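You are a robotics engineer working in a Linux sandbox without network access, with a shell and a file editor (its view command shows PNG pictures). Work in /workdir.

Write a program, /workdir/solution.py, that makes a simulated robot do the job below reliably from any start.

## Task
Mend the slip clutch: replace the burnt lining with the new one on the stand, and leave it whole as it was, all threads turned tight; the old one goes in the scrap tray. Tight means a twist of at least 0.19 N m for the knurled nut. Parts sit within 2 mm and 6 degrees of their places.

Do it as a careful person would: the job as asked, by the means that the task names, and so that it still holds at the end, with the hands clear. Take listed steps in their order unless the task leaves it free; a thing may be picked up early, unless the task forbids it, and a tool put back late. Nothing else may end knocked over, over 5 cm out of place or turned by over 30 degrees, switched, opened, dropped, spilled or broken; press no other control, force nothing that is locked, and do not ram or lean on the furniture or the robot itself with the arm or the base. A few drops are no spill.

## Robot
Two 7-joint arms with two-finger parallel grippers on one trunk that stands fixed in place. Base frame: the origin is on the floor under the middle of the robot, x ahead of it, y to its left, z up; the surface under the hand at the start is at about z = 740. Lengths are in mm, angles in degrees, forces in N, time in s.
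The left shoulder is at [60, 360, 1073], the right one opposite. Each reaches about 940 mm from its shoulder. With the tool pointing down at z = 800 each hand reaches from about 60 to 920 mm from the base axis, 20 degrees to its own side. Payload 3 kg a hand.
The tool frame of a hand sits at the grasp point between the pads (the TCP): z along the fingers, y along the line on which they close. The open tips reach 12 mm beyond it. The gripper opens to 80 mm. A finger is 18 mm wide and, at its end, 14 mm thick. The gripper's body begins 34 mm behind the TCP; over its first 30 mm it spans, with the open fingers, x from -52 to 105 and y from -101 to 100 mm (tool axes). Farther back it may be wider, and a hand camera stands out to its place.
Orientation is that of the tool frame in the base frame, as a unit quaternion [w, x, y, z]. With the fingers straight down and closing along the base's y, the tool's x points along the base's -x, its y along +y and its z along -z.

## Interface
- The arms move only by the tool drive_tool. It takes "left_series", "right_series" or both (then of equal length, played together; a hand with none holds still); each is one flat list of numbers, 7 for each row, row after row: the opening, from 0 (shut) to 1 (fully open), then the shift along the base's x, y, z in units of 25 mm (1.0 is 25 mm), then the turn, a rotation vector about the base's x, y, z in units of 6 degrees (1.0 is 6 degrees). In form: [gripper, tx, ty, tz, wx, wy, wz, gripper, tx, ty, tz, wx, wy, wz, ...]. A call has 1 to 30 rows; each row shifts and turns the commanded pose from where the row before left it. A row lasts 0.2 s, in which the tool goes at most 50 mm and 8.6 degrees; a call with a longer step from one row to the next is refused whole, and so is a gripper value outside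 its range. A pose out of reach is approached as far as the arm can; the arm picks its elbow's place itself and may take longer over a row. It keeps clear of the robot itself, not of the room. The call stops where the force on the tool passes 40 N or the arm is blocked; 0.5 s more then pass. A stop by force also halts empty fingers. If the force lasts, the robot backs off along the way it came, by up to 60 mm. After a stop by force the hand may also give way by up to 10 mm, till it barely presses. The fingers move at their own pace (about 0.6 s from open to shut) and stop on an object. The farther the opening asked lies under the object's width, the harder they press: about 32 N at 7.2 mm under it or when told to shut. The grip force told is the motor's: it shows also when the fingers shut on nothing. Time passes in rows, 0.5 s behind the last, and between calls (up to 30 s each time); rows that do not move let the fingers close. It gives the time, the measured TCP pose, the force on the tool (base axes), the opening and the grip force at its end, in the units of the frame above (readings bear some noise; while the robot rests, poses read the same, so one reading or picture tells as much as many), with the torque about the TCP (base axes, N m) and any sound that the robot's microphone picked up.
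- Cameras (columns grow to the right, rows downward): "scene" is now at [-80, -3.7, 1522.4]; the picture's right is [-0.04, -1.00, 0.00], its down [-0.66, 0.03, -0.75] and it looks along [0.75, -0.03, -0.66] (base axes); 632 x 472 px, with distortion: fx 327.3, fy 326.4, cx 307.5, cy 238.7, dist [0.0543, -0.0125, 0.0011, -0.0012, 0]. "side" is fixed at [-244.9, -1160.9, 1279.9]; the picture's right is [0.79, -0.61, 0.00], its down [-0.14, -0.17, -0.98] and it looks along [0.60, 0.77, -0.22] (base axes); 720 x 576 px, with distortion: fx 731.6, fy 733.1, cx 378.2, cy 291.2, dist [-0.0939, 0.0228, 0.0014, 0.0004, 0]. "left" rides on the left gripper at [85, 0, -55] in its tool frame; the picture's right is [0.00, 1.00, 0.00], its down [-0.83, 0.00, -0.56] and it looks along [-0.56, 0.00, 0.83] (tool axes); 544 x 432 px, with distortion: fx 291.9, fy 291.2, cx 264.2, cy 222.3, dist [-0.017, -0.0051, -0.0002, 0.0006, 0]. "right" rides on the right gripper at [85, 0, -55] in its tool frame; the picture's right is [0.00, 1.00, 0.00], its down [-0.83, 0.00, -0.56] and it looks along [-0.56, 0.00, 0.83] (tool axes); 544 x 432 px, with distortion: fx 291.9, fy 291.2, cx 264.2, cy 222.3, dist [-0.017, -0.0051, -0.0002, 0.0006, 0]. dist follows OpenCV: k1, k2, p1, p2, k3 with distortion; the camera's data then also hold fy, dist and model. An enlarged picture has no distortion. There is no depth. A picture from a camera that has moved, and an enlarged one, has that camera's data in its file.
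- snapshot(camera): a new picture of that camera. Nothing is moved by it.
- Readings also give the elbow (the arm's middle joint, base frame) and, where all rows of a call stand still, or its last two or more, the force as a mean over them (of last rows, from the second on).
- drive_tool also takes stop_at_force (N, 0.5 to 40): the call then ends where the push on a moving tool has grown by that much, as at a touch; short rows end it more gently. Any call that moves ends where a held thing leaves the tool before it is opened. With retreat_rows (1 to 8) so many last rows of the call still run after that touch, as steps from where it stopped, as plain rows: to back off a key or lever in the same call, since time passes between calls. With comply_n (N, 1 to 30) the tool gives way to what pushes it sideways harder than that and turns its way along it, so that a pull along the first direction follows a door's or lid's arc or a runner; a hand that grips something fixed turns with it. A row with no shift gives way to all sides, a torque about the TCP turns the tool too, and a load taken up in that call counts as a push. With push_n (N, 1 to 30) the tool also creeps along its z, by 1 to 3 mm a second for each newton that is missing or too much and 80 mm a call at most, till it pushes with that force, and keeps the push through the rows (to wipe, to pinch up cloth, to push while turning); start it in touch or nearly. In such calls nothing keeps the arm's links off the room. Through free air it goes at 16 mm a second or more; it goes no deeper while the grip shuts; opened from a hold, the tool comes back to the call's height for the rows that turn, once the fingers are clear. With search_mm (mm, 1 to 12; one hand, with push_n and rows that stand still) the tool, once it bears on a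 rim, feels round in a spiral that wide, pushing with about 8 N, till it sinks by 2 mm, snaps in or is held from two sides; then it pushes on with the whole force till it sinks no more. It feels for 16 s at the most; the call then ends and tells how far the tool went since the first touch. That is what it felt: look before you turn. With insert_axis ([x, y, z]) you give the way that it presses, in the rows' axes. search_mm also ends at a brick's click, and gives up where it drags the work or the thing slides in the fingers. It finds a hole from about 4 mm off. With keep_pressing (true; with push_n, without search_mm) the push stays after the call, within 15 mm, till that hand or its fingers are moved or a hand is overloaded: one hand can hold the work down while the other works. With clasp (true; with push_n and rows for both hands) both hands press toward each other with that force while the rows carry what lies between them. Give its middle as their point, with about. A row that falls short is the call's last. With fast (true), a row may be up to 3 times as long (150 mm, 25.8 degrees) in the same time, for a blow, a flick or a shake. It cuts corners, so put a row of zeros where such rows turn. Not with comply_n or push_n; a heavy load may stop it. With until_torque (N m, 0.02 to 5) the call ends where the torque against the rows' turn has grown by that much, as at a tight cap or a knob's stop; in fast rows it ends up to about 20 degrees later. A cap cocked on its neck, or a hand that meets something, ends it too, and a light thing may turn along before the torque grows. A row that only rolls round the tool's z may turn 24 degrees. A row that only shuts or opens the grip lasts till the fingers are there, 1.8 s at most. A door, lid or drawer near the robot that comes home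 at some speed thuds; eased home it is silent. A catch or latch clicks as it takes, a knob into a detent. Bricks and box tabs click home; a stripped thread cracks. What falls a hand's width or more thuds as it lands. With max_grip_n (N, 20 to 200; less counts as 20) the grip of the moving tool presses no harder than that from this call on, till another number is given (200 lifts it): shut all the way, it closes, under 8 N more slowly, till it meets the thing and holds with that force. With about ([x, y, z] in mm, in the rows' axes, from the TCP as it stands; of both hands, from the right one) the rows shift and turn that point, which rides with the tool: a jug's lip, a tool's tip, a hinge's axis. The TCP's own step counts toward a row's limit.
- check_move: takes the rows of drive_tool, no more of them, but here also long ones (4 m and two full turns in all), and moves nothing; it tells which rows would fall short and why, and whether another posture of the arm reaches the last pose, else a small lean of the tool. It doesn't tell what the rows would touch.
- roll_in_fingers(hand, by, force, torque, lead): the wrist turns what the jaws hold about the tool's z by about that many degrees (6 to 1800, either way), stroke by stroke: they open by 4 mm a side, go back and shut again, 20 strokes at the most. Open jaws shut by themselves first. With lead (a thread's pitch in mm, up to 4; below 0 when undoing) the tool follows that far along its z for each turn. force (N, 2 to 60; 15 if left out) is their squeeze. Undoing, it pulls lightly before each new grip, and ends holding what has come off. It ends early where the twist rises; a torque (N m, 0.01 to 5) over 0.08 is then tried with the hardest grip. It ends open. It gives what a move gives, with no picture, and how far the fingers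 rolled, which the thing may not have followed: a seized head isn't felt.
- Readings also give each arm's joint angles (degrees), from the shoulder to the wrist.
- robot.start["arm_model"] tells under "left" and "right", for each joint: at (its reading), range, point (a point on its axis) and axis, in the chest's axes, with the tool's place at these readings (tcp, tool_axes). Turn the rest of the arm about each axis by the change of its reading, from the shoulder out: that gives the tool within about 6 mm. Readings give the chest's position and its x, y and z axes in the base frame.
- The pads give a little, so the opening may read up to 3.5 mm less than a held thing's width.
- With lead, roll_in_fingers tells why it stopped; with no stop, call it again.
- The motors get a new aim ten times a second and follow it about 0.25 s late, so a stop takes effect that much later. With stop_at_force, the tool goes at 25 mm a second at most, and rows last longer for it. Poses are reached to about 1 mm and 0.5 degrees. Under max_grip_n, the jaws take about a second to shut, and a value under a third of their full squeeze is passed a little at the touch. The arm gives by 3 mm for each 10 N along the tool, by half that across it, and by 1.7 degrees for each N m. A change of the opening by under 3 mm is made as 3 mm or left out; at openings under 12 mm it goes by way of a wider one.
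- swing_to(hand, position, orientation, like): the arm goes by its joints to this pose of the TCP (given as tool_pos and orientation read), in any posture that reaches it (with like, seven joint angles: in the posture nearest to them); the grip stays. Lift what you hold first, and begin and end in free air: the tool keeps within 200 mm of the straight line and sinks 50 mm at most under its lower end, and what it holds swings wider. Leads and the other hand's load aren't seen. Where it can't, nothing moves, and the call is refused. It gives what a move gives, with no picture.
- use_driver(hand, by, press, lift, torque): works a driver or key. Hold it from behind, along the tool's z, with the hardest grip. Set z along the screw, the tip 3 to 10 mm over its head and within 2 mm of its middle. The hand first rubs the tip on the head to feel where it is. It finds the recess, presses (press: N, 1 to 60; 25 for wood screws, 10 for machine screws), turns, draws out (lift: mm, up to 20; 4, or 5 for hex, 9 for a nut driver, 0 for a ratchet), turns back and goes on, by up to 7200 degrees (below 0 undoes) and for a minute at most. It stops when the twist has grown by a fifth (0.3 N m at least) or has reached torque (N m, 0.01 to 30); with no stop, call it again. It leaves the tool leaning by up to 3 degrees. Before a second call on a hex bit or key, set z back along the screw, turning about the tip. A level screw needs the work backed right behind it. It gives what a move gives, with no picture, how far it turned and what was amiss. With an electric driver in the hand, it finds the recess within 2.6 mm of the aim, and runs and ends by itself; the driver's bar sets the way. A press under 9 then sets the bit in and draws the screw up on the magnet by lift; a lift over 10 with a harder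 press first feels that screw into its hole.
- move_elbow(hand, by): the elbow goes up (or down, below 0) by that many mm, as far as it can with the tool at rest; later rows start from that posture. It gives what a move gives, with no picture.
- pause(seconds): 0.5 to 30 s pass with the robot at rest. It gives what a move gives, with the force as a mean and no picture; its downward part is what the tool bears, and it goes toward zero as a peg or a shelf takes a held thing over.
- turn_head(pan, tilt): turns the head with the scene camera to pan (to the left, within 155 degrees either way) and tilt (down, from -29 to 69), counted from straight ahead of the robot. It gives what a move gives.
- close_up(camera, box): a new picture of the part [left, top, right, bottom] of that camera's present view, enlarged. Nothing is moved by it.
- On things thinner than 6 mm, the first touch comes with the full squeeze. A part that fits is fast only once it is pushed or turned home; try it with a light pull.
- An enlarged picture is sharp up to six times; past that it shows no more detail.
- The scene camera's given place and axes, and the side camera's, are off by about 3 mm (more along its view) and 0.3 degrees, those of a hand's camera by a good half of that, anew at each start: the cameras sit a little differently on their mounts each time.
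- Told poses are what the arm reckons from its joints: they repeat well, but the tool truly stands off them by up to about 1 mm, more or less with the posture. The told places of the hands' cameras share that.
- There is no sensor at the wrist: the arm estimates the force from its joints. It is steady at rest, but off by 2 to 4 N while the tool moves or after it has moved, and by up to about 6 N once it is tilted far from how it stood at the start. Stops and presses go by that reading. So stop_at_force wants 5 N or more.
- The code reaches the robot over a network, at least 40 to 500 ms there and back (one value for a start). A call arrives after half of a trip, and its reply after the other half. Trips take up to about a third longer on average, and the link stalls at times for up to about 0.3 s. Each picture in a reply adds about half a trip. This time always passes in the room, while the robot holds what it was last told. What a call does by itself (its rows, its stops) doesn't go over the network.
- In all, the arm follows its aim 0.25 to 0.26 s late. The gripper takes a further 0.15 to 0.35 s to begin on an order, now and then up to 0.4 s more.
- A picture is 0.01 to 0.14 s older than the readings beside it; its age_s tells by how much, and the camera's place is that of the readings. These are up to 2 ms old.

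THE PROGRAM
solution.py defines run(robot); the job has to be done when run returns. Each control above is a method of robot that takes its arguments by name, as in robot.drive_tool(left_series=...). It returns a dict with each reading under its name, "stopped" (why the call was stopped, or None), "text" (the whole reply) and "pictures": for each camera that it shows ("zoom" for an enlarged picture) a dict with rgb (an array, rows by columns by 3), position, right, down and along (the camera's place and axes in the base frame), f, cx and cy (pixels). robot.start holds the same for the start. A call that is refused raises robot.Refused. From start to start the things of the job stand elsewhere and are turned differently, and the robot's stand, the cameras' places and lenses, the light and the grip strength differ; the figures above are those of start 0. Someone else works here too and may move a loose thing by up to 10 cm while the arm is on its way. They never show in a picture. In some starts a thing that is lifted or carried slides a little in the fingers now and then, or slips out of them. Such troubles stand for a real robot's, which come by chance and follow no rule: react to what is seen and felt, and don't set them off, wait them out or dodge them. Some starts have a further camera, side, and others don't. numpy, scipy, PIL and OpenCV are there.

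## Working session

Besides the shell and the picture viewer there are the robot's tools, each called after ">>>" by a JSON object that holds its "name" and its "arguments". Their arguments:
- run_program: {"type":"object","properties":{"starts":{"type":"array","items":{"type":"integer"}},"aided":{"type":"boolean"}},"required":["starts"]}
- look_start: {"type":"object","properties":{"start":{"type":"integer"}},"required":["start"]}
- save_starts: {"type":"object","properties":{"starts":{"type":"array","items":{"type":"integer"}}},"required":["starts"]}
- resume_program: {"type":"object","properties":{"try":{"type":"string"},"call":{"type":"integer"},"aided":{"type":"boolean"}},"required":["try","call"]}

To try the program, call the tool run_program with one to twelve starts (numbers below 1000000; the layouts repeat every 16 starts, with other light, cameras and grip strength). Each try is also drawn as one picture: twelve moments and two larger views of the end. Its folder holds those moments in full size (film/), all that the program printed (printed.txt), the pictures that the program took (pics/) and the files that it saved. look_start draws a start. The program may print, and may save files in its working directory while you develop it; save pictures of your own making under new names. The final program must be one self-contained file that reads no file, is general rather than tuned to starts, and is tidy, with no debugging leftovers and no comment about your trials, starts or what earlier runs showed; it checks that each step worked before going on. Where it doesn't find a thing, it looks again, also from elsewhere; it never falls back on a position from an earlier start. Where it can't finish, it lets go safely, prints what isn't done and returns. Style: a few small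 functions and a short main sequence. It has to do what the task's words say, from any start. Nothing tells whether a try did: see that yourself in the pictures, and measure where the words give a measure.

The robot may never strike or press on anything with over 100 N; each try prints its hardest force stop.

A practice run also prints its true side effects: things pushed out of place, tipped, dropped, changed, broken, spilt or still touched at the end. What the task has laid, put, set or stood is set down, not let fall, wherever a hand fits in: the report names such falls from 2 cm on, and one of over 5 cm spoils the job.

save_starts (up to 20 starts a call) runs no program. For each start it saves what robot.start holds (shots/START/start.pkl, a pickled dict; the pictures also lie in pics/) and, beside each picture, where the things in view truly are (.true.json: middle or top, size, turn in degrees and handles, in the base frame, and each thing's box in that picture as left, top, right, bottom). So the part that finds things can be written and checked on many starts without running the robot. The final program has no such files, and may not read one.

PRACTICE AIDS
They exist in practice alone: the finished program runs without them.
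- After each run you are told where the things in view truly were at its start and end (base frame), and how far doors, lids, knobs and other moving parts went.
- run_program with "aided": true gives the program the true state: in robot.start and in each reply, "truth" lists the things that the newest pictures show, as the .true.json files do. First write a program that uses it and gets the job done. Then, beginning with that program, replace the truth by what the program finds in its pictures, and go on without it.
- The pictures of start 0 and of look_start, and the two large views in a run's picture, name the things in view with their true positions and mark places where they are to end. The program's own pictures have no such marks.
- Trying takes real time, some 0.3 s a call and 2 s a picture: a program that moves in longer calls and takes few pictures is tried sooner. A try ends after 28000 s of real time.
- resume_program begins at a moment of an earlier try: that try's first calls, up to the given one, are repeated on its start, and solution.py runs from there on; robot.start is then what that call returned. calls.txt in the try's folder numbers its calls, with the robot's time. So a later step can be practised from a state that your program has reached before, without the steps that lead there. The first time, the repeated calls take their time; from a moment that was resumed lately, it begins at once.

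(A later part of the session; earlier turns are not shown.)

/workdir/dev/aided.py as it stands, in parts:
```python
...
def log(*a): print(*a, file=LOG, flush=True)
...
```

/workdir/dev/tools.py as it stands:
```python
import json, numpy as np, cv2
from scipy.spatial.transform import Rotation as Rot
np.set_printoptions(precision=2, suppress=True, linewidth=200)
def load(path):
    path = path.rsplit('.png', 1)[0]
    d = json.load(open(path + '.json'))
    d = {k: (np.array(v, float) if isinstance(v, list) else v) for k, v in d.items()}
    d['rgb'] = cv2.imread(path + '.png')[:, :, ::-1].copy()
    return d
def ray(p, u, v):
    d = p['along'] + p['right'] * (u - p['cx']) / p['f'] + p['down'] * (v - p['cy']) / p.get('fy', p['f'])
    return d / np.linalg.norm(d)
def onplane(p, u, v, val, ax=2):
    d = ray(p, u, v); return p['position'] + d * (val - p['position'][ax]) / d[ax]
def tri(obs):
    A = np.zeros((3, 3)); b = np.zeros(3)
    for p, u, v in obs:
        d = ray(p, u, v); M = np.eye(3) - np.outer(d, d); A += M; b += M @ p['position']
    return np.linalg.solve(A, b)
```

View /tmp/m.png

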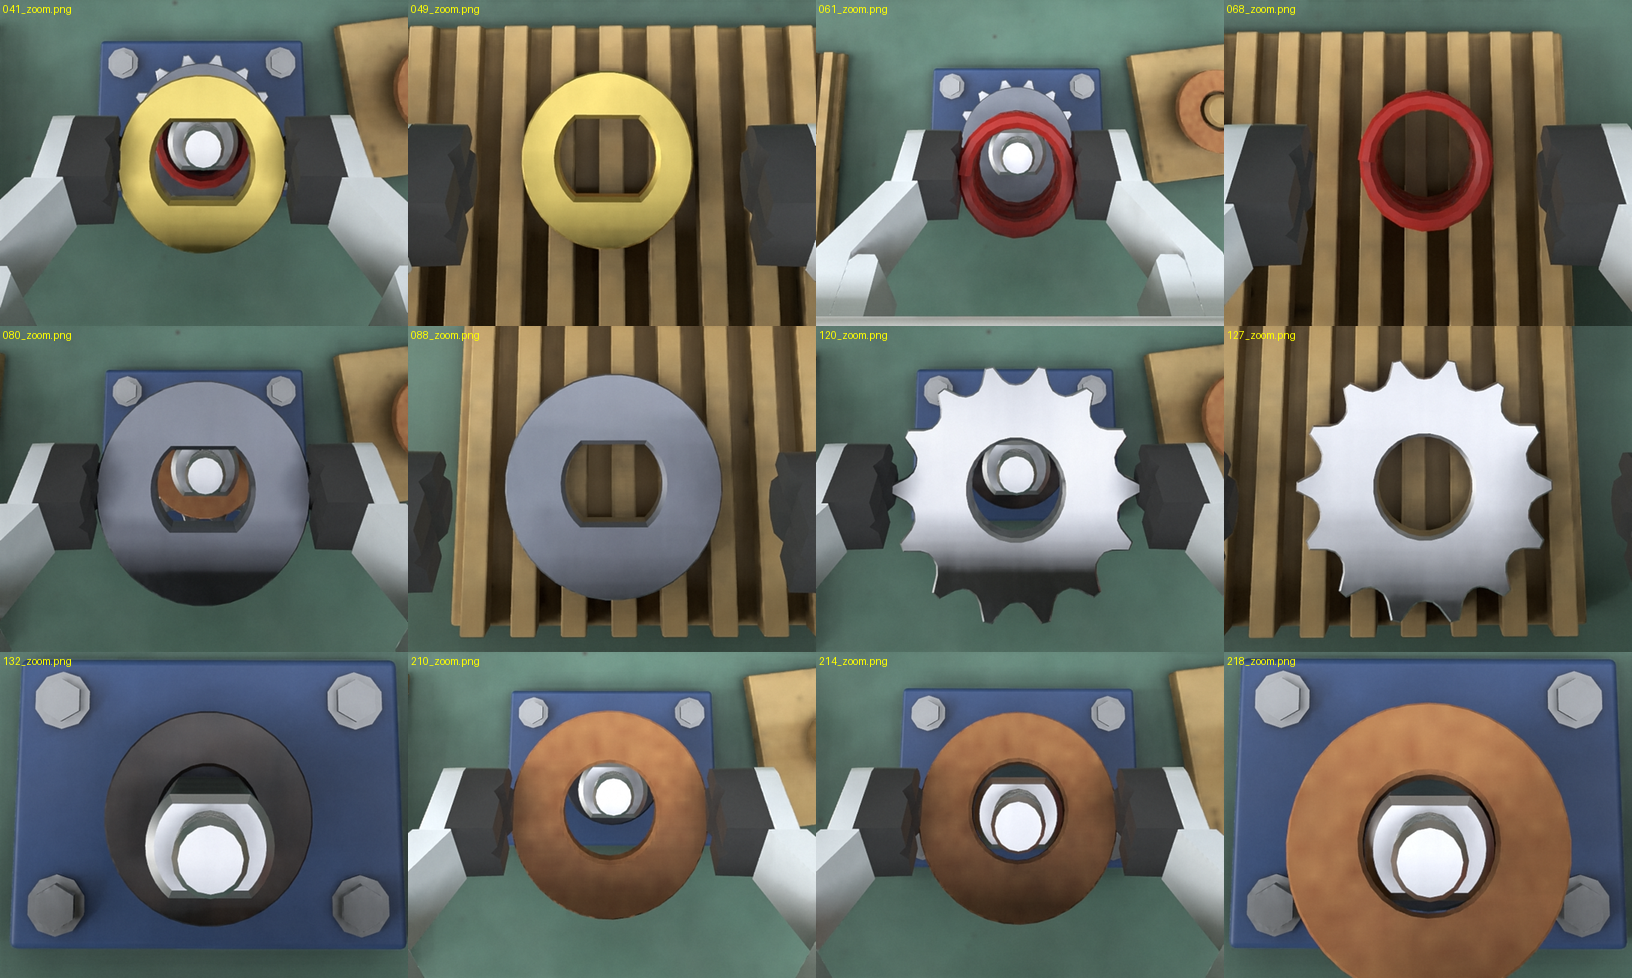

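```bash
cd /workdir && cat >> dev/tools.py <<'E'
def project(pic, P):
    P = np.array(P, float) - pic['position']
    z = P @ pic['along']; x = P @ pic['right'] / z; y = P @ pic['down'] / z
    k1, k2, p1, p2, k3 = pic.get('dist', np.zeros(5))
    r2 = x * x + y * y; k = 1 + k1 * r2 + k2 * r2 ** 2 + k3 * r2 ** 3
    u = x * k + 2 * p1 * x * y + p2 * (r2 + 2 * x * x); v = y * k + p1 * (r2 + 2 * y * y) + 2 * p2 * x * y
    return np.stack([pic['f'] * u + pic['cx'], pic.get('fy', pic['f']) * v + pic['cy']], -1)
def sample(pic, P):
    uv = project(pic, P).astype(np.float32)
    return cv2.remap(pic['rgb'].astype(np.float32), uv[..., 0], uv[..., 1], cv2.INTER_LINEAR)
E
cat > /tmp/t.py <<'E'
import sys,pickle; sys.path.insert(0,'dev')
from tools import *
from scipy.optimize import minimize
from scipy.signal import find_peaks
P='runs/006_start0/pics/'
def prof(p,c,z,rs,ang):
    X=np.stack([c[0]+np.outer(np.cos(ang),rs),c[1]+np.outer(np.sin(ang),rs),np.full((len(ang),len(rs)),z)],-1)
    return np.sqrt(np.linalg.norm(np.gradient(sample(p,X),axis=1),axis=2))
A=np.radians(np.arange(0,360,2.))
def meas(n,c,z,r,ang=A):
    p=load(P+n+'_zoom'); rs=np.arange(r-1.5,r+1.5,.05)
    best=max(((prof(p,np.add(c,(a,b)),z,rs,A).mean(0).max(),a,b) for a in np.arange(-2,2,.25) for b in np.arange(-2,2,.25)))
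    c=minimize(lambda d:-prof(p,np.add(c,d),z,rs,A).mean(0).max(),best[1:],method='Nelder-Mead',options=dict(initial_simplex=np.add(best[1:],[[0,0],[.1,0],[0,.1]]))).x+c
    rs=np.arange(3,32,.05)
    out=[]
    for ang in (np.radians(np.r_[60:120:2,240:300:2]), np.radians([-3,0,3]), np.radians([177,180,183])):
        m=prof(p,c,z,rs,ang).mean(0); k,_=find_peaks(m,prominence=0.8); out.append(rs[k][rs[k]<r+(9 if r<8 else 1.5)])
    print(n,c,z,'y:',out[0],'+x',out[1],'-x',out[2]); return p,c
for a in [('003',(790,150),865,18.3),('029',(808,456),771,18.3),('034',(790,150),848,19.3),('049',(808,381),761,19.3),('053',(790,150),842,15.5),('068',(808,306),779,15.5),('072',(790,150),818,25),('088',(716,455),763,25),('080',(790,151),886.4,25),('092',(790,150),810,23.5),('108',(716,381),761,23.5),('101',(790,151),882.6,23.5),('132',(790,150),796,23.5),('177',(803,31),772,23.5),('132',(790,150),863,4.6),('132',(790,150),849,9),('214',(790,150),863,4.6),('210',(790,150),863,4.6)]: meas(*a)
p,c=meas('127',(715,306),763,12)
rs=np.arange(22,32,.05); o=[]
for f in np.arange(0,13.1,1):
    ang=np.radians(np.r_[90+f+np.arange(14)*360/14,90-f+np.arange(14)*360/14]); o.append(rs[prof(p,c,763,rs,ang).mean(0).argmax()])
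print(np.array(o))
ims=[]
for s in range(16):
    d=pickle.load(open(f'shots/{s}/start.pkl','rb'))
    for h in ('left','right'):
        p=d['pictures'][h]; w,x,y,z=d[h+'_orientation']; R=Rot.from_quat([x,y,z,w]); T=np.array(d[h+'_tool_pos'])
        if h=='left' and s<8: print(s,R.inv().apply(p['position']-T),R.inv().apply(p['along']),p['f'],p['rgb'].shape, d['pictures']['scene']['f'])
        Y,Z=np.meshgrid(np.arange(35,70,.1),np.arange(20,-20,-.1))
        if h=='left' and s<8: ims.append(sample(p,T+R.apply(np.stack([Y*0+9,Y,Z],-1).reshape(-1,3)).reshape(*Y.shape,3)))
cv2.imwrite('/tmp/m.png',np.vstack([np.hstack(ims[:4]),np.hstack(ims[4:])])[:,:,::-1])
E
python3 /tmp/t.py
```

```text
003 [789.81 150.48] 865 y: [ 4.45  6.05  6.85 17.85] +x [ 3.8   4.25  5.65  7.25 18.05] -x [ 5.7   6.3  17.35 17.95]
029 [807.65 455.88] 771 y: [ 6.    6.95 18.  ] +x [ 5.9   6.4  17.25 18.05] -x [ 5.7  18.05]
034 [790.3  150.22] 848 y: [ 5.85  9.2  10.6  10.95 12.   18.9  19.25] +x [ 3.35  5.15  5.8   6.8   8.3   8.6   9.45 18.85] -x [ 7.45  8.1   8.4   9.5  16.7  18.85]
049 [809.09 381.69] 761 y: [ 3.9  11.05 11.85 19.05] +x [ 9.55 18.95 19.3  20.  ] -x [ 7.45  8.2   9.3  18.3  18.75]
053 [790.85 150.18] 842 y: [ 5.45  9.15 11.25 12.65 15.05] +x [ 3.6   4.85  5.85  7.5   8.5   9.5  10.3  11.15 12.5  14.1  15.45] -x [ 8.3   8.95  9.6  11.3  12.85 15.2 ]
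068 [808.75 305.78] 779 y: [11.25 12.65 14.25 15.05] +x [10.95 12.4  14.1  15.45] -x [ 7.95  8.7  11.4  12.8  15.15]
072 [790.14 150.49] 818 y: [ 4.8 11.9 24.5] +x [ 4.4   6.35  8.65  9.65 24.4 ] -x [12.75 13.6  24.5 ]
088 [716.21 454.84] 763 y: [ 5.   11.   11.9  24.35] +x [ 8.65  9.5  24.3 ] -x [ 7.1   8.2   9.35 24.3 ]
080 [790.92 150.92] 886.4 y: [10.75 11.9  23.9 ] +x [ 6.75  7.75  8.6   9.45 24.   26.3 ] -x [ 6.25  9.25 17.05 24.05]
092 [790.21 150.44] 810 y: [11.6  23.25] +x [ 3.7   5.65  9.3  10.9  11.6  22.85 23.2  24.05] -x [14.15 14.95 23.2  24.55]
108 [716.76 380.98] 761 y: [ 8.75 10.75 11.55 22.7 ] +x [ 7.05 10.8  11.5  22.65] -x [ 4.95  9.85 10.65 11.55 22.65]
101 [790.33 150.54] 882.6 y: [10.6  22.75] +x [ 6.85  7.85  8.15  8.65  9.55 10.7  11.4  22.85] -x [ 4.95  6.55  7.5   9.55 10.65 22.8 ]
132 [790.11 150.12] 796 y: [11.65 23.25] +x [ 4.9   8.4  10.9  11.7  22.95 23.3 ] -x [16.5  17.45 23.2 ]
177 [804.76  32.74] 772 y: [ 9.45 11.05 11.9  23.75] +x [ 7.05  9.3  11.2  11.75 23.2  23.7  24.75] -x [ 9.6  10.85 12.1  23.65]
132 [790.35 150.09] 863 y: [4.8 5.6 8.5] +x [ 4.75  6.05  6.25  6.35  6.95  7.85  9.25 13.25] -x [ 4.8   5.45  9.2  12.2 ]
132 [790.42 150.82] 849 y: [5.05 6.55 8.4  9.8 ] +x [3.1  4.4  4.5  4.75 5.35 5.6  6.65 8.2 ] -x [7.25 8.  ]
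214 [790.63 150.42] 863 y: [4.75 5.5  8.  ] +x [ 4.75  7.3   8.3   9.65 12.75 13.6 ] -x [4.75 6.35 7.15]
210 [790.39 150.48] 863 y: [4.85 5.65 8.75] +x [4.8  6.85 7.85 9.05 9.85] -x [ 4.85  5.55  7.3  12.45]
127 [715.62 305.93] 763 y: [ 5.85 10.7  11.6 ] +x [10.8 11.6] -x [ 9.3  10.55 11.5 ]
[28.55 28.55 28.15 27.3  26.5  25.7  25.1  24.7  24.4  24.05 23.95 23.85 23.8  23.75]
0 [ 85.4   1.  -55.2] [-0.56 -0.    0.83] 291.9 (432, 544, 3) 327.3
1 [ 83.4   0.2 -55.2] [-0.56 -0.    0.83] 291.9 (432, 544, 3) 253.7
2 [ 86.3   0.4 -55.4] [-0.56  0.    0.83] 291.9 (432, 544, 3) 240.4
3 [ 86.2   0.6 -54.7] [-0.56  0.    0.83] 291.9 (432, 544, 3) 241.5
4 [ 83.81  -1.   -55.13] [-0.56  0.    0.83] 291.9 (432, 544, 3) 257.7
5 [ 84.61  -1.14 -54.93] [-0.56 -0.    0.83] 291.9 (432, 544, 3) 237.6
6 [ 84.6   -1.53 -55.  ] [-0.56 -0.    0.83] 291.9 (432, 544, 3) 328.0
7 [ 84.    -0.42 -55.1 ] [-0.56 -0.    0.83] 291.9 (432, 544, 3) 307.0[ WARN:0@4.745] global loadsave.cpp:1063 imwrite_ Unsupported depth image for selected encoder is fallbacked to CV_8U.
```

View /tmp/m.png

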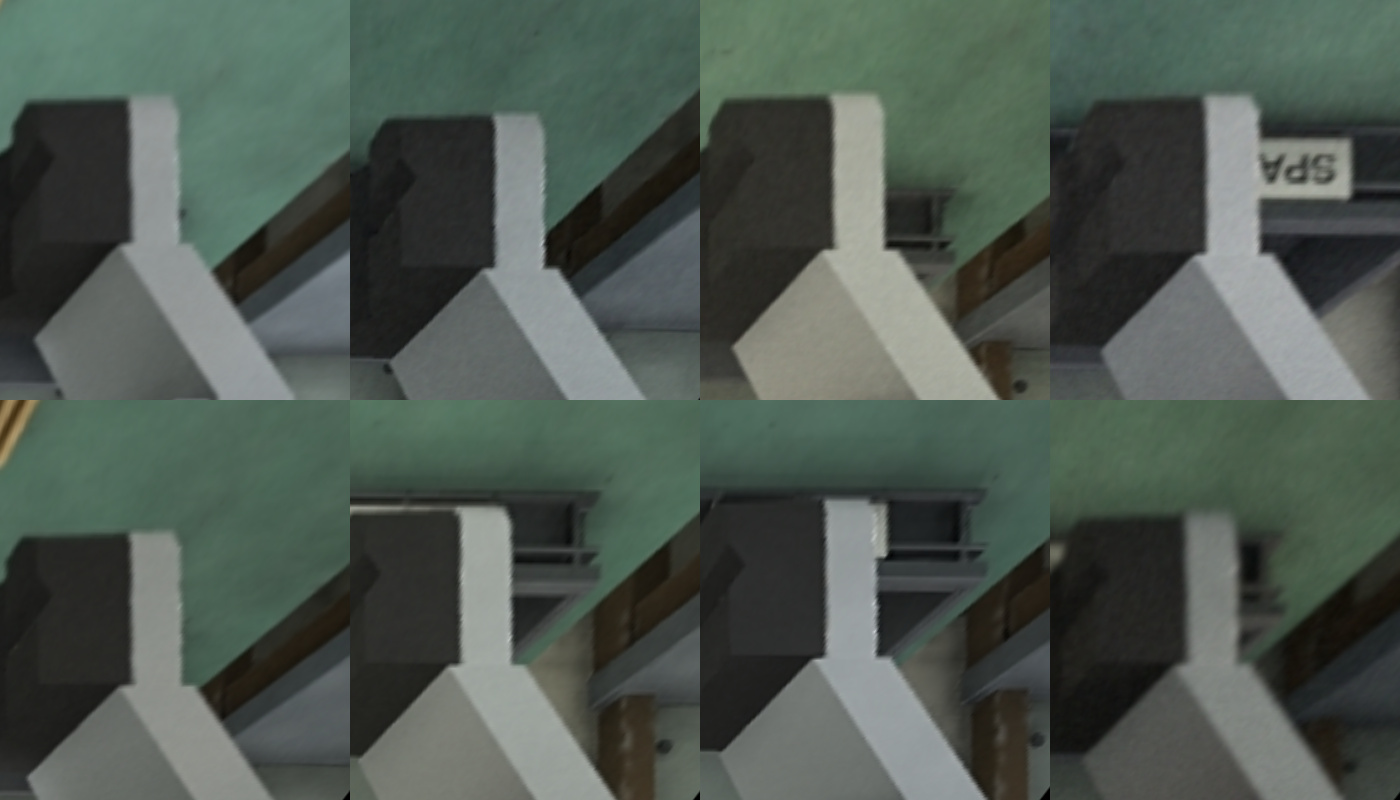

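```bash
mkdir -p /workdir/src && cd /workdir && cat > src/a_shapes.py <<'E'
"""Mend the slip clutch: strip it down to the burnt lining, swap that, and build it up again.

The left hand works on the clutch. The shaft is longer than the fingers, so the hand leans by
45 degrees there, with its camera on top, and holds each ring by the corners of its pads.
The right hand serves the stand and the scrap tray. Lengths are in mm, angles in degrees.
"""
from dataclasses import dataclass
from itertools import product

import cv2
import numpy as np
from scipy.spatial.transform import Rotation

UP = np.array([0.0, 0.0, 1.0])
BENCH = 740.0


# ---------------------------------------------------------------- shapes

def turn(axis, angle):
    return Rotation.from_euler(axis, angle, degrees=True)


def wrap(angle, period):
    return (angle + period / 2) % period - period / 2


def contour(radius, z=0.0, count=112):
    """Points and outward normals, side by side, of the level curve radius(angle)."""
    def points(a):
        return np.c_[radius(a) * np.cos(a), radius(a) * np.sin(a), np.full(count, z)]
    angles = (np.arange(count) + 0.5) * 2 * np.pi / count
    normals = np.cross(points(angles + 1e-3) - points(angles - 1e-3), UP)
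    return np.c_[points(angles), normals / np.linalg.norm(normals, axis=1, keepdims=True)]


def circle(radius, z=0.0, flats=np.inf, count=56):
    return contour(lambda a: np.minimum(radius, flats / abs(np.cos(a))), z, count)


def oblong(depth, width):
    return contour(lambda a: np.minimum(depth / abs(np.cos(a)), width / abs(np.sin(a))) / 2)


def teeth(a):
    off_tip = abs(wrap(np.degrees(a) - 90, 360 / 14))
    return np.interp(off_tip, [0, 1.7, 5, 7, 10, 13], [29.3, 29.3, 26.4, 25.3, 24.5, 24.3])


@dataclass(eq=False)
class Shape:
    """A thing's size and the edges that show from above, measured from the middle of its top."""
    width: float
    height: float
    edges: np.ndarray
    period: float = 0.0     # the turn after which it looks the same; 0 if it is round


BORE = np.r_[circle(11.75), circle(10.9, -0.85)]
KEYED_BORE = np.r_[circle(12.1, 0, 9.55), circle(11.1, -1, 8.55)]
NUT = Shape(37, 16, np.r_[circle(18.2, count=112), circle(7.0)])
WASHER = Shape(39, 6, np.r_[circle(19.25, count=112), KEYED_BORE], 180)
SPRING = Shape(31.5, 24, np.r_[circle(15.55, -1, count=112), circle(11.45, -1, count=112)])
PLATE = Shape(50, 8, np.r_[circle(24.75, count=112), KEYED_BORE], 180)
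LINING = Shape(47, 6, np.r_[circle(23.3, count=112), BORE])
SPROCKET = Shape(60, 8, np.r_[contour(teeth, count=168), BORE], 360 / 14)
SHAFT = Shape(21, 14, np.r_[circle(4.85), circle(5.75, -1)])
TRAY = Shape(200, 40, oblong(120, 160), 180)
E
cat > src/b_vision.py <<'E'


# ---------------------------------------------------------------- seeing

@dataclass
class Sighting:
    """Where the middle of a thing's top is, how it is turned, and how well its edges matched."""
    top: np.ndarray
    yaw: float
    score: float
    lean: Rotation = Rotation.identity()


class View:
    """One picture and the camera that took it."""

    def __init__(self, picture, shift=0.0):
        self.picture = picture
        self.eye = picture["position"] + shift
        self.axes = np.c_[picture["right"], picture["down"], picture["along"]]
        self.rgb = cv2.GaussianBlur(picture["rgb"].astype(np.float32), (0, 0), 0.7)

    def pixels(self, points):
        camera = self.picture
        x, y, z = np.moveaxis((points - self.eye) @ self.axes, -1, 0)
        x, y = x / np.maximum(z, 1), y / np.maximum(z, 1)
        k1, k2, p1, p2, k3 = camera.get("dist", np.zeros(5))
        r2 = np.minimum(x * x + y * y, 3)
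        gain = 1 + k1 * r2 + k2 * r2 ** 2 + k3 * r2 ** 3
        u = x * gain + 2 * p1 * x * y + p2 * (r2 + 2 * x * x)
        v = y * gain + 2 * p2 * x * y + p1 * (r2 + 2 * y * y)
        return np.stack([camera["f"] * u + camera["cx"],
                         camera.get("fy", camera["f"]) * v + camera["cy"]], -1)

    def colours(self, grid):
        return cv2.remap(self.rgb, self.pixels(grid).astype(np.float32), None, cv2.INTER_LINEAR)

    def plan(self, middle, reach, cell):
        """A level grid of points around middle, and the colours seen there."""
        steps = np.arange(-round(reach / cell), round(reach / cell) + 1) * cell
        x, y = np.meshgrid(steps, steps, indexing="ij")
        grid = middle + np.stack([x, y, 0 * x], -1)
        return grid, self.colours(grid)

    def match(self, shape, near, reach, cell=0.4, allowed=None):
        """The best place for the shape's edges, level with near and within reach of it."""
        half = int(shape.width / 2 / cell) + 3
        grid, rgb = self.plan(near, reach + half * cell, cell)
        gx, gy = np.gradient(cv2.GaussianBlur(np.sqrt(rgb), (0, 0), 0.9), axis=(0, 1))
        field = np.dstack([(gx * gx - gy * gy).sum(2), (2 * gx * gy).sum(2)])
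        field /= (gx * gx + gy * gy).sum(2, keepdims=True) + 0.02
        grid = grid[half:-half, half:-half]
        weight = 1.0 if allowed is None else allowed(grid)
        best = Sighting(near, 0.0, -1.0)
        for yaw in np.linspace(-0.5, 0.5, 36, endpoint=False) * shape.period if shape.period else [0]:
            points = turn("z", yaw).apply(shape.edges[:, :3])
            nx, ny, _ = turn("z", yaw).apply(shape.edges[:, 3:]).T
            stencil = np.zeros((2 * half + 1, 2 * half + 1, 2), np.float32)
            cells = tuple(np.rint(points[:, :2].T / cell).astype(int) + half)
            np.add.at(stencil, cells, np.c_[nx * nx - ny * ny, 2 * nx * ny] / len(points))
            scores = cv2.matchTemplate(field, stencil, cv2.TM_CCORR) * weight
            if scores.max() > best.score:
                best = Sighting(grid.reshape(-1, 3)[scores.argmax()], yaw, scores.max())
        return best

    def edge_offsets(self, points, normals, window):
        """How far along each normal the nearest clear edge lies, and how clear it is (0 to 1)."""
        steps = np.linspace(-window, window, 41)
        strip = np.sqrt(self.colours(points[:, None] + steps[:, None] * normals[:, None]))
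        slope = np.linalg.norm(np.gradient(strip, steps, axis=1), axis=2)
        slope = cv2.GaussianBlur(slope, (9, 1), 1.5) * np.exp(-(steps / window) ** 2)
        return steps[slope.argmax(1)], slope.max(1) / (slope.max(1) + 2.0)

    def refine(self, shape, seen, rise=0.5, lean=0.1):
        """Fit a sighting to the edges; rise and lean say how unsure its height and level are."""
        def place(q):
            rotation = Rotation.from_rotvec([q[4], q[5], 0], degrees=True) * turn("z", seen.yaw + q[3])
            return seen.top + q[:3] + rotation.apply(shape.edges[:, :3]), rotation.apply(shape.edges[:, 3:])

        prior = np.diag(0.4 / np.array([20, 20, rise, 20 if shape.period else 0.01, lean, lean]))
        q = np.zeros(6)
        for window in (1.5, 1.2, 0.9, 0.7, 0.5, 0.5, 0.5):
            points, normals = place(q)
            offsets, clear = self.edge_offsets(points, normals, window)
            rays = points - self.eye
            across = normals - UP * ((normals * rays).sum(1) / rays[:, 2])[:, None]
            effect = np.stack([((place(q + 0.01 * step)[0] - points) * across).sum(1) * 100
                               for step in np.eye(6)], 1)
            change = np.zeros(6)
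            for _ in range(4):
                misses = offsets - effect @ change
                weights = clear / np.sqrt(1 + (3 * misses / window) ** 2)
                change = np.linalg.lstsq(np.r_[effect * weights[:, None], prior],
                                         np.r_[offsets * weights, -prior @ q], rcond=None)[0]
            q += change
        score = np.mean((abs(misses) < 0.25) & (clear > 0.3))
        return Sighting(seen.top + q[:3], seen.yaw + q[3], score,
                        Rotation.from_rotvec([q[4], q[5], 0], degrees=True))


def camera_error(view, position, rotation, gap):
    """How far a hand camera is from its told place (tool axes), by the seams around the pads."""
    run = np.linspace(0, 1, 20)[:, None]
    seam = np.r_[[8.7, gap / 2 + 9.3, 7] + run * [0, 0, -10], [7, gap / 2 + 8.5, -4.9] + run * [-13, 0, 0]]
    metal = np.r_[seam + [0, 0.35, 0], (seam + [0, 0.35, 0]) * [1, -1, 1]]
    pad = np.r_[seam - [0, 0.35, 0], (seam - [0, 0.35, 0]) * [1, -1, 1]]
    error = np.zeros(3)
    for cell in (0.6, 0.08):
        trials = error + cell * np.array(list(product(range(-12, 13), repeat=3)))
        light, dark = (view.colours(position + (side - trials[:, None]) @ rotation.as_matrix().T).sum(2)
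                       for side in (metal, pad))
        error = trials[((light - dark) / (light + dark + 30)).sum(1).argmax()]
    return error
E
cat > /tmp/t.py <<'E'
import sys,pickle,glob,re,time; sys.path.insert(0,'dev')
from tools import *
exec(open('src/a_shapes.py').read()+open('src/b_vision.py').read())
E=[]
for s in range(16):
    d=pickle.load(open(f'shots/{s}/start.pkl','rb'))
    for h in ('left','right'):
        p=d['pictures'][h]; w,x,y,z=d[h+'_orientation']; R=Rot.from_quat([x,y,z,w]); T=np.array(d[h+'_tool_pos'])
        t=time.time(); E.append(camera_error(View(p),T,R,d[h+'_finger_gap']))
        if s==0 and h=='left': M=R.inv().as_matrix()@View(p).axes; off=R.inv().apply(p['position']-T)
E=np.array(E); print(E.reshape(8,12)); print(E.mean(0),E.std(0),time.time()-t)
for n,g in [('040',38.4),('060',30.9),('079',49.6),('100',46.2),('119',59.5),('091',56.8),('222',70.4)]:
    p=load(f'runs/006_start0/pics/{n}_left'); v=View(p); R=Rot.from_matrix(v.axes@M.T); T=p['position']-R.apply(off)
    print(g,camera_error(v,T,R,g))
E
python3 /tmp/t.py
```

```text
[[ 3.36 -0.92 -3.52 -1.56 -1.72 -1.44  0.24 -0.44  1.04 -1.12  1.04  1.48]
 [-0.68  1.28 -0.16  0.84 -0.16 -4.52 -1.96 -0.08  1.2  -0.24 -0.16  1.12]
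 [ 0.24  0.96  3.    2.16 -0.08 -3.08 -1.56  4.12  1.8   0.44  1.96 -1.12]
 [-2.04  2.92  1.36  0.96  1.72 -2.72  1.04 -0.16  0.    0.28  0.52 -3.68]
 [ 0.6   1.2  -1.72 -3.08  1.64  1.36  0.44  2.24  0.52 -0.76 -0.32  1.44]
 [-0.24  0.6  -0.88 -4.28 -0.44  1.56 -2.48  0.    1.96 -2.08  0.84 -1.36]
 [-0.96 -0.36  3.24  1.64 -0.08 -1.72  0.44  0.36 -0.96 -1.88 -0.24  2.16]
 [-0.28  0.24 -2.48  0.16 -0.96 -0.52 -1.48  2.12  1.28  0.92  1.2   1.2 ]]
[-0.4   0.59 -0.13] [1.57 1.21 2.02] 0.4105353355407715
38.4 [ 3.36 -0.84 -3.84]
30.9 [ 3.68 -0.92 -4.2 ]
49.6 [ 3.44 -0.84 -3.76]
46.2 [ 3.52 -0.92 -3.92]
59.5 [ 3.52 -0.84 -3.68]
56.8 [ 3.6  -0.84 -3.76]
70.4 [ 3.68 -0.84 -3.68]
```

```bash
cd /workdir && cat > /tmp/t.py <<'E'
import sys,pickle,glob,re,time; sys.path.insert(0,'dev')
from tools import *
exec(open('src/a_shapes.py').read()+open('src/b_vision.py').read())
d=pickle.load(open(f'shots/0/start.pkl','rb')); h='left'
p=d['pictures'][h]; w,x,y,z=d[h+'_orientation']; R=Rot.from_quat([x,y,z,w]); T=np.array(d[h+'_tool_pos'])
e=camera_error(View(p),T,R,d[h+'_finger_gap']); M=R.inv().as_matrix()@View(p).axes; off=R.inv().apply(p['position']-T)
SH={'knurled nut':NUT,'keyed washer':WASHER,'clutch spring':SPRING,'pressure plate':PLATE,'lining':LINING,'burnt lining':LINING,'clutch sprocket':SPROCKET}
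z = sorted(glob.glob('runs/006_start0/pics/*_zoom.png'))
L=[l for l in open('runs/006_start0/log.txt') if 'LOOK' in l]
for f,l in zip(z,L):
    n=int(f.split('/')[-1][:3])
    if 150<n<195: continue
    m=re.match(r'\s*LOOK (\w+) ([a-z ]+) (\[.*?\]) (\S+) (\S+) rel \[(.*)\]',l); sh=SH[m[2]]; c=np.array(eval(m[3])); rel=np.array(m[6].split(),float)
    p=load(f); v=View(p); R=Rot.from_matrix(v.axes@M.T); T=p['position']-R.apply(off); v=View(p,R.apply(e))
    top=c+UP*sh.height/2; t=time.time(); a=v.match(sh,top,8); t1=time.time(); b=v.refine(sh,a,3,10 if m[1] in('lifted','over','seated','mounted') else .1)
    s=''
    if m[1] in('lifted','over','seated') and abs(c[0]-790)<3 and sh is not NUT:
        k=v.match(SHAFT,np.array([790,150,863.]),5,.25); k2=v.refine(SHAFT,k,.1); s=f'shaft {k.score:.2f} {k2.score:.2f} {k2.top}'
    print(n,m[1],m[2],'tipdiff',T+R.apply([-9,0,12])-(c-rel),f'{a.score:.2f} {b.score:.2f}',b.top-top,round(b.yaw,1),b.lean.as_rotvec(degrees=True)[:2],s)
print(t1-t,time.time()-t1)
E
python3 /tmp/t.py | sed 's/  */ /g'
```

```text
3 pre knurled nut tipdiff [ 9.1 -0.23 0.23] 0.83 0.86 [-1.3 -0.48 1.29] -0.0 [-0.01 0.01] 
22 lifted knurled nut tipdiff [-9.49 1.74 -0.17] 0.65 0.86 [-0.21 1.11 1.06] -0.0 [ 0.23 -0.27] 
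29 put knurled nut tipdiff [-9.34 1.86 0.47] 0.78 0.83 [2.08 0.77 2.67] -0.0 [-0. -0.] 
34 pre keyed washer tipdiff [-1.36 0.88 -0.52] 0.95 0.95 [-0.12 1.2 2.77] -0.2 [ 0. -0.] 
41 lifted keyed washer tipdiff [-0.48 1.59 -0.3 ] 0.93 0.98 [0.16 0.55 1.64] -0.4 [0.39 0.94] shaft 0.87 0.71 [789.42 151.28 863.01]
49 put keyed washer tipdiff [-0.43 1.72 0.84] 0.92 0.99 [0.78 1.53 3.11] -0.6 [0. 0.] 
53 pre clutch spring tipdiff [-0.5 0.63 0.34] 0.93 0.80 [0.06 1.11 0.85] -0.0 [-0. 0.] 
61 lifted clutch spring tipdiff [-0.26 1.79 -0.17] 0.92 0.86 [ 0.05 0.43 -0.44] 0.0 [-0.5 0.54] shaft 0.88 0.81 [789.85 151.33 863. ]
68 put clutch spring tipdiff [-0.37 1.91 -0.37] 0.93 0.97 [-0.02 0.66 1.6 ] -0.0 [-0. -0.] 
72 pre pressure plate tipdiff [-0.42 1.91 -0.16] 0.67 0.68 [-0.14 1.39 3.19] 77.4 [ 0. -0.] 
80 lifted pressure plate tipdiff [-0.44 1.57 -0.26] 0.90 0.95 [0.36 0.87 0.85] -0.1 [-0.03 0.99] shaft 0.86 0.63 [789.82 151.22 863. ]
88 put pressure plate tipdiff [-0.35 1.37 -0.26] 0.93 0.98 [-0.14 0.71 2.52] -0.2 [0. 0.] 
92 pre lining tipdiff [-0.17 2.38 -0.44] 0.68 0.75 [-0.01 1.35 4.09] -0.0 [0. 0.] 
101 lifted lining tipdiff [-0.25 1.59 -0.44] 0.85 0.91 [-0.26 0.48 2.08] -0.0 [-0.35 -0.96] shaft 0.85 0.74 [789.73 151.11 863.01]
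108 put lining tipdiff [-0.2 1.77 -0.76] 0.90 0.92 [0.35 0.93 2.78] -0.0 [0. 0.] 
112 pre clutch sprocket tipdiff [-0.61 1.15 -0.17] 0.64 0.78 [-0.2 1.37 3.03] -0.1 [0.01 0. ] 
120 lifted clutch sprocket tipdiff [-0.18 2.07 -0.8 ] 0.90 0.98 [-0.25 0.67 0.69] 0.1 [-0.07 0.06] shaft 0.86 0.71 [789.92 151.46 863.01]
127 put clutch sprocket tipdiff [-0.62 2.09 -0.29] 0.90 0.97 [0.11 0.95 2.36] -0.1 [0. 0.01] 
132 pre burnt lining tipdiff [-0.35 1.87 -0.98] 0.64 0.75 [-0.25 1.05 3.49] -0.0 [-0. -0.] 
139 lifted burnt lining tipdiff [-0.39 1.76 -0.52] 0.87 0.93 [-0.34 0.53 1.81] 0.0 [-0.28 -1.16] shaft 0.86 0.67 [789.76 151.25 863. ]
147 put burnt lining tipdiff [-0.76 2.28 -0.32] 0.90 0.99 [0.06 1.52 2.13] -0.0 [0. 0.] 
199 pre lining tipdiff [-0.53 1.89 -0.03] 0.95 0.98 [-0.34 1.34 3.16] -0.0 [ 0. -0.] 
207 lifted lining tipdiff [-0.72 1.51 -0.43] 0.90 0.94 [-0.44 1.12 1.91] 0.0 [-0.14 -0.34] 
210 over lining tipdiff [-0.42 1.78 -0.33] 0.90 0.93 [0.48 1.5 2.49] -0.0 [-0.27 -0.99] shaft 0.89 0.68 [789.79 151.48 863. ]
214 seated lining tipdiff [-0.44 1.67 -0.22] 0.84 0.98 [0.66 1.34 2.7 ] -0.0 [ 1.28 13.68] shaft 0.89 0.78 [789.74 151.36 863.01]
218 mounted lining tipdiff [-0.33 2.04 -0.23] 0.87 0.71 [-0.99 1.51 3.72] -0.0 [-2.19 -1.58] 
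223 pre clutch sprocket tipdiff [-0.36 2.09 -1.52] 0.91 0.98 [0.18 0.73 2.35] -0.1 [0. 0.01] 
231 lifted clutch sprocket tipdiff [-0.6 1.58 -0.23] 0.45 0.53 [0.48 0.68 3.07] 0.0 [ 0.28 -7.59] 
0.08771824836730957 0.010425567626953125
```

```bash
cd /workdir && python3 - <<'E'
import re
s=open('src/a_shapes.py').read()
i=s.index('BORE = ')
s=s[:i]+'''BORE = np.r_[circle(11.95), circle(11.1, -0.85)]
KEYED_BORE = np.r_[circle(12.3, 0, 9.72), circle(11.3, -1, 8.7)]
NUT = Shape(37, 16, np.r_[circle(18.47, count=112), circle(7.1)])
WASHER = Shape(39, 6, np.r_[circle(19.6, count=112), KEYED_BORE], 180)
SPRING = Shape(31.5, 24, np.r_[circle(15.68, -1, count=112), circle(11.55, -1, count=112)])
PLATE = Shape(50, 8, np.r_[circle(25.15, count=112), KEYED_BORE], 180)
LINING = Shape(47, 6, np.r_[circle(23.72, count=112), BORE])
SPROCKET = Shape(60, 8, np.r_[contour(teeth, count=168), BORE], 360 / 14)
STUD = Shape(12, 14, np.r_[circle(4.95), circle(5.85, -1)])
TRAY = Shape(200, 40, oblong(120, 160), 180)
'''
s=s.replace('[29.3, 29.3, 26.4, 25.3, 24.5, 24.3]','[29.75, 29.75, 26.8, 25.7, 24.85, 24.65]')
open('src/a_shapes.py','w').write(s)
s=open('src/b_vision.py').read()
s=s.replace('''    def edge_offsets(''','''    def patches(self, hue, level, size):
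        """Sightings of the oblong areas of one hue that have about this size (depth, width)."""
        grid, rgb = self.plan(np.array([*self.eye[:2], level]), 400, 2.0)
        hsv = cv2.cvtColor(rgb / 255, cv2.COLOR_RGB2HSV)
        mask = (abs(wrap(hsv[..., 0] - hue, 360)) < 22) & (hsv[..., 1] > 0.25) & (hsv[..., 2] > 0.08)
        mask = cv2.morphologyEx(mask.astype(np.uint8), cv2.MORPH_CLOSE, np.ones((7, 7)))
        for outline in cv2.findContours(mask.T.copy(), cv2.RETR_EXTERNAL, cv2.CHAIN_APPROX_SIMPLE)[0]:
            middle, sides, angle = cv2.minAreaRect(outline)
            if np.all(abs(np.sort(sides) * 2.0 / size - 1) < 0.16):
                yield Sighting(grid[0, 0] + 2.0 * np.array([*middle, 0]),
                               wrap(angle + 90 * (sides[0] > sides[1]), 180), 1.0)

    def edge_offsets(''')
open('src/b_vision.py','w').write(s)
E
cat > src/c_arm.py <<'E'


# ---------------------------------------------------------------- arms

CAMERA_MOUNT = np.array([85.0, 0.0, -55.0])


class Mishap(Exception):
    """A step went wrong."""


def hand_pose(yaw=0.0, lean=0.0):
    """Fingers down and camera on the far side, then leant so that they point towards yaw."""
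    return turn("z", yaw) * turn("y", -lean) * turn("x", 180)


def lean_of(rotation):
    return np.degrees(np.arccos(min(1.0, abs(rotation.apply(UP)[2]))))


def tip_offset(rotation):
    """From the TCP to the lowest spot of the pads: their end's middle, or a corner when leant."""
    return rotation.apply([9 * (1 - min(lean_of(rotation), 45) / 45) ** 2 - 9, 0, 12])


class Arm:
    """One arm with its hand and camera. Places are those of the fingertips."""

    def __init__(self, robot, side):
        self.robot, self.side = robot, side
        self.shoulder = np.array([60, 360 if side == "left" else -360, 1073])
        self.read(robot.start)
        self.aim, self.pose, self.opening = self.tcp, self.rotation, self.gap
        self.lens = robot.start["pictures"][side]
        self.lens_axes = self.rotation.inv().as_matrix() @ View(self.lens).axes
        self.bias = self.tcp + self.rotation.apply(CAMERA_MOUNT) - self.lens["position"]
        self.error = camera_error(View(self.lens, self.bias), self.tcp, self.rotation, self.gap)

    def read(self, reply):
        self.reply = reply
        self.tcp = np.array(reply[self.side + "_tool_pos"])
        self.rotation = Rotation.from_quat(np.roll(reply[self.side + "_orientation"], -1))
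        self.gap = reply[self.side + "_finger_gap"]
        return reply["stopped"]

    @property
    def tip(self):
        return self.aim + tip_offset(self.pose)

    def drive(self, shift=(0, 0, 0), spin=(0, 0, 0), rows=1, **options):
        """Shift and turn the tool in even rows. True if it got all the way."""
        row = [self.opening / 80, *np.divide(shift, 25 * rows), *np.divide(spin, 6 * rows)]
        for done in range(0, rows, 30):
            series = {self.side + "_series": [float(v) for v in row] * min(30, rows - done)}
            stopped = self.read(self.robot.drive_tool(**series, **options))
            if stopped:
                shift = shift * np.dot(self.tcp - self.aim, shift) / max(np.dot(shift, shift), 1e-6) * np.ones(3)
                break
        self.aim = self.aim + shift
        self.pose = Rotation.from_rotvec(spin, degrees=True) * self.pose
        astray = np.linalg.norm(self.tcp - self.aim) > 3 or (self.rotation * self.pose.inv()).magnitude() > 0.035
        if astray or "out of reach" in self.reply["text"]:
            self.aim, self.pose = self.tcp, self.rotation
        return not (stopped or astray)

    def move(self, tip, pose=None, step=35.0, **options):
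        pose = self.pose if pose is None else pose
        shift = tip - tip_offset(pose) - self.aim
        spin = (pose * self.pose.inv()).as_rotvec(degrees=True)
        rows = int(max(np.linalg.norm(shift) / step, np.linalg.norm(spin) / 8)) + 1
        return self.drive(shift, spin, rows, **options)

    def level(self, z, step=25.0, **options):
        return self.move(np.array([*self.tip[:2], z]), step=step, **options)

    def feel(self, z, force=5):
        """Go down to z unless something is met on the way. True if something was."""
        return not self.level(z, 2.5, stop_at_force=force)

    def grip(self, opening):
        self.opening = opening
        self.drive(np.zeros(3))

    def spin(self, pose):
        """Roll about the fingers towards pose, the way round that the wrist allows."""
        x, y, _ = (self.pose.inv() * pose).apply([0, 1, 0])
        angle = np.degrees(np.arctan2(-x, y))
        middle = self.reply[self.side + "_joint angles"][6] + 45
        angle = wrap(angle - (middle if self.side == "left" else -middle), 360) + (middle if self.side == "left" else -middle)
        if abs(angle) > 50:
            self.drive(np.zeros(3), self.pose.apply(UP) * angle, int(abs(angle) / 20) + 1)

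    def roll(self, **options):
        why = self.read(self.robot.roll_in_fingers(hand=self.side, **options))
        self.aim, self.pose, self.opening = self.tcp, self.rotation, self.gap
        return why

    def reaches(self, tip, pose):
        """Whether the wrist stays within the length of upper arm and forearm."""
        along = pose.apply(UP)
        flange = tip - tip_offset(pose) - 207 * along - self.shoulder
        return np.hypot(np.linalg.norm(np.cross(flange, along)) - 88, flange @ along) < 712

    def look(self, point=None, reach=0.0):
        """A picture from the hand: the whole view, or enlarged to what is within reach of point."""
        if point is None:
            picture = self.robot.snapshot(camera=self.side)["pictures"][self.side]
        else:
            whole = View(self.lens)
            whole.eye = self.tcp + self.rotation.apply(CAMERA_MOUNT + self.error)
            whole.axes = self.rotation.as_matrix() @ self.lens_axes
            corners = whole.pixels(point + circle(reach)[:, :3])
            size = np.array(whole.rgb.shape[1::-1])
            low = np.clip(corners.min(0), 0, size - 60)
            box = np.r_[low, np.clip(corners.max(0), low + 60, size)].astype(int)
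            picture = self.robot.close_up(camera=self.side, box=box.tolist())["pictures"]["zoom"]
        view = View(picture, self.bias + self.rotation.apply(self.error))
        self.rotation = Rotation.from_matrix(view.axes @ self.lens_axes.T)
        self.tcp = view.eye - self.rotation.apply(CAMERA_MOUNT + self.error)
        return view
E
cat > dev/e5.py <<'E'

np.set_printoptions(precision=2, suppress=True, linewidth=200)
LOG = open('log.txt', 'w')
def log(*a): print(*a, file=LOG, flush=True)
def run(robot):
    robot.start.update(robot.drive_tool(left_series=[0.0]*7)); r = robot.snapshot(camera='left'); log(list(r))
    robot.start['pictures'] = r['pictures']
    L = Arm(robot, 'left'); L.opening = 0; log(L.error, L.bias)
    K = hand_pose(0, 45)
    L.move(np.array([790, 149.5, 878]), K); L.level(853, 10)
    def see(tag):
        v = L.look(L.tip + UP * 5, 30); tip = L.tcp + tip_offset(L.rotation)
        a = v.refine(LINING, v.match(LINING, tip + UP * 5, 5), 2, 10)
        s = v.refine(STUD, v.match(STUD, np.array([790, 149.5, 863]), 3, .25), .1)
        log(tag, 'tip', tip, 'ring-tip', a.top - tip, 'lean', a.lean.as_rotvec(degrees=True)[:2], 'stud', s.top[:2], 'off', (a.top - s.top)[:2], 'f', L.reply['left_ft_force'], L.reply['left_grip_force'], L.gap)
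        return a, s
    for off in [(0, 0), (0, .6), (0, 1.2), (.3, 0), (-.3, 0), (.6, 0), (-.6, 0), 'grip', (0, -1.8), (1, 0), (-1, 0), (1.6, 0), (-1.6, 0)]:
        if off == 'grip':
            L.drive(np.zeros(3), rows=5, max_grip_n=70); log('GRIP', L.reply['left_grip_force'], L.gap); continue
        a, s = see('\n-- %s' % (off,))
        if a.lean.magnitude() > 0.03:
            L.move(L.tip, a.lean.inv() * L.pose); a, s = see('levelled')
        goal = L.tcp[:2] + (s.top - a.top)[:2] + off
        for k in range(4):
            L.drive(np.r_[(goal - L.tcp[:2]) * .8, -0.5], rows=2)
            if np.abs(goal - L.tcp[:2]).max() < .15: break
        see('aligned %d' % k)
        hit = L.feel(840); see('in hit=%s' % hit)
        if not hit and off == (0, 0): hit = L.feel(786); see('deep hit=%s' % hit)
        L.level(853, 3)
E
cat src/a_shapes.py src/b_vision.py src/c_arm.py dev/e5.py > solution.py
```

```text
(no output)
```

>>> {"name": "resume_program", "arguments": {"try": "006_start0", "call": 188}}

```text
start 0: the program ran to its end; ended at 547 s after 115 calls; force stops 0; side effects: cl lower is still touched; picture: runs/007_start0/film.png
truly, at the start (base frame, mm): lining middle [803.0, 31.0, 769.0], turned -83.0 degrees; clutch sprocket middle [790.0, 150.0, 800.0], turned -90.0 degrees; lining middle [790.0, 150.0, 807.0], turned -90.0 degrees; pressure plate middle [790.0, 150.0, 814.0], turned -90.0 degrees; clutch spring middle [790.0, 150.0, 830.0], turned -90.0 degrees; keyed washer middle [790.0, 150.0, 845.0], turned -90.0 degrees; knurled nut middle [790.0, 150.0, 857.0], turned -90.0 degrees; burnt lining middle [790.0, 150.0, 793.0], turned -90.0 degrees; scrap tray top [680.0, -110.0, 744.0], turned -90.0 degrees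; scrap tray middle [680.0, -110.0, 760.0], turned -90.0 degrees
truly, at the end (base frame, mm): lining middle [788.0, 151.0, 853.0], turned -89.0 degrees; clutch sprocket middle [715.0, 306.0, 759.0], turned -90.0 degrees; lining middle [716.0, 381.0, 758.0], turned -90.0 degrees; pressure plate middle [716.0, 455.0, 759.0], turned -90.0 degrees; clutch spring middle [808.0, 306.0, 767.0], turned -90.0 degrees; keyed washer middle [808.0, 381.0, 758.0], turned -90.0 degrees; knurled nut middle [808.0, 456.0, 763.0], turned 0.0 degrees; burnt lining middle [681.0, -112.0, 747.0], turned -90.0 degrees; scrap tray top [680.0, -110.0, 744.0], turned -90.0 degrees; stand middle [803.0, 31.0, 757.0], turned -83.0 degrees; ribbed board middle [760.0, 380.0, 747.0], turned -90.0 degrees; scrap tray middle [680.0, -110.0, 760.0], turned -90.0 degrees; slip clutch leaflet middle [1053.0, 39.0, 873.0], turned -85.0 degrees
```

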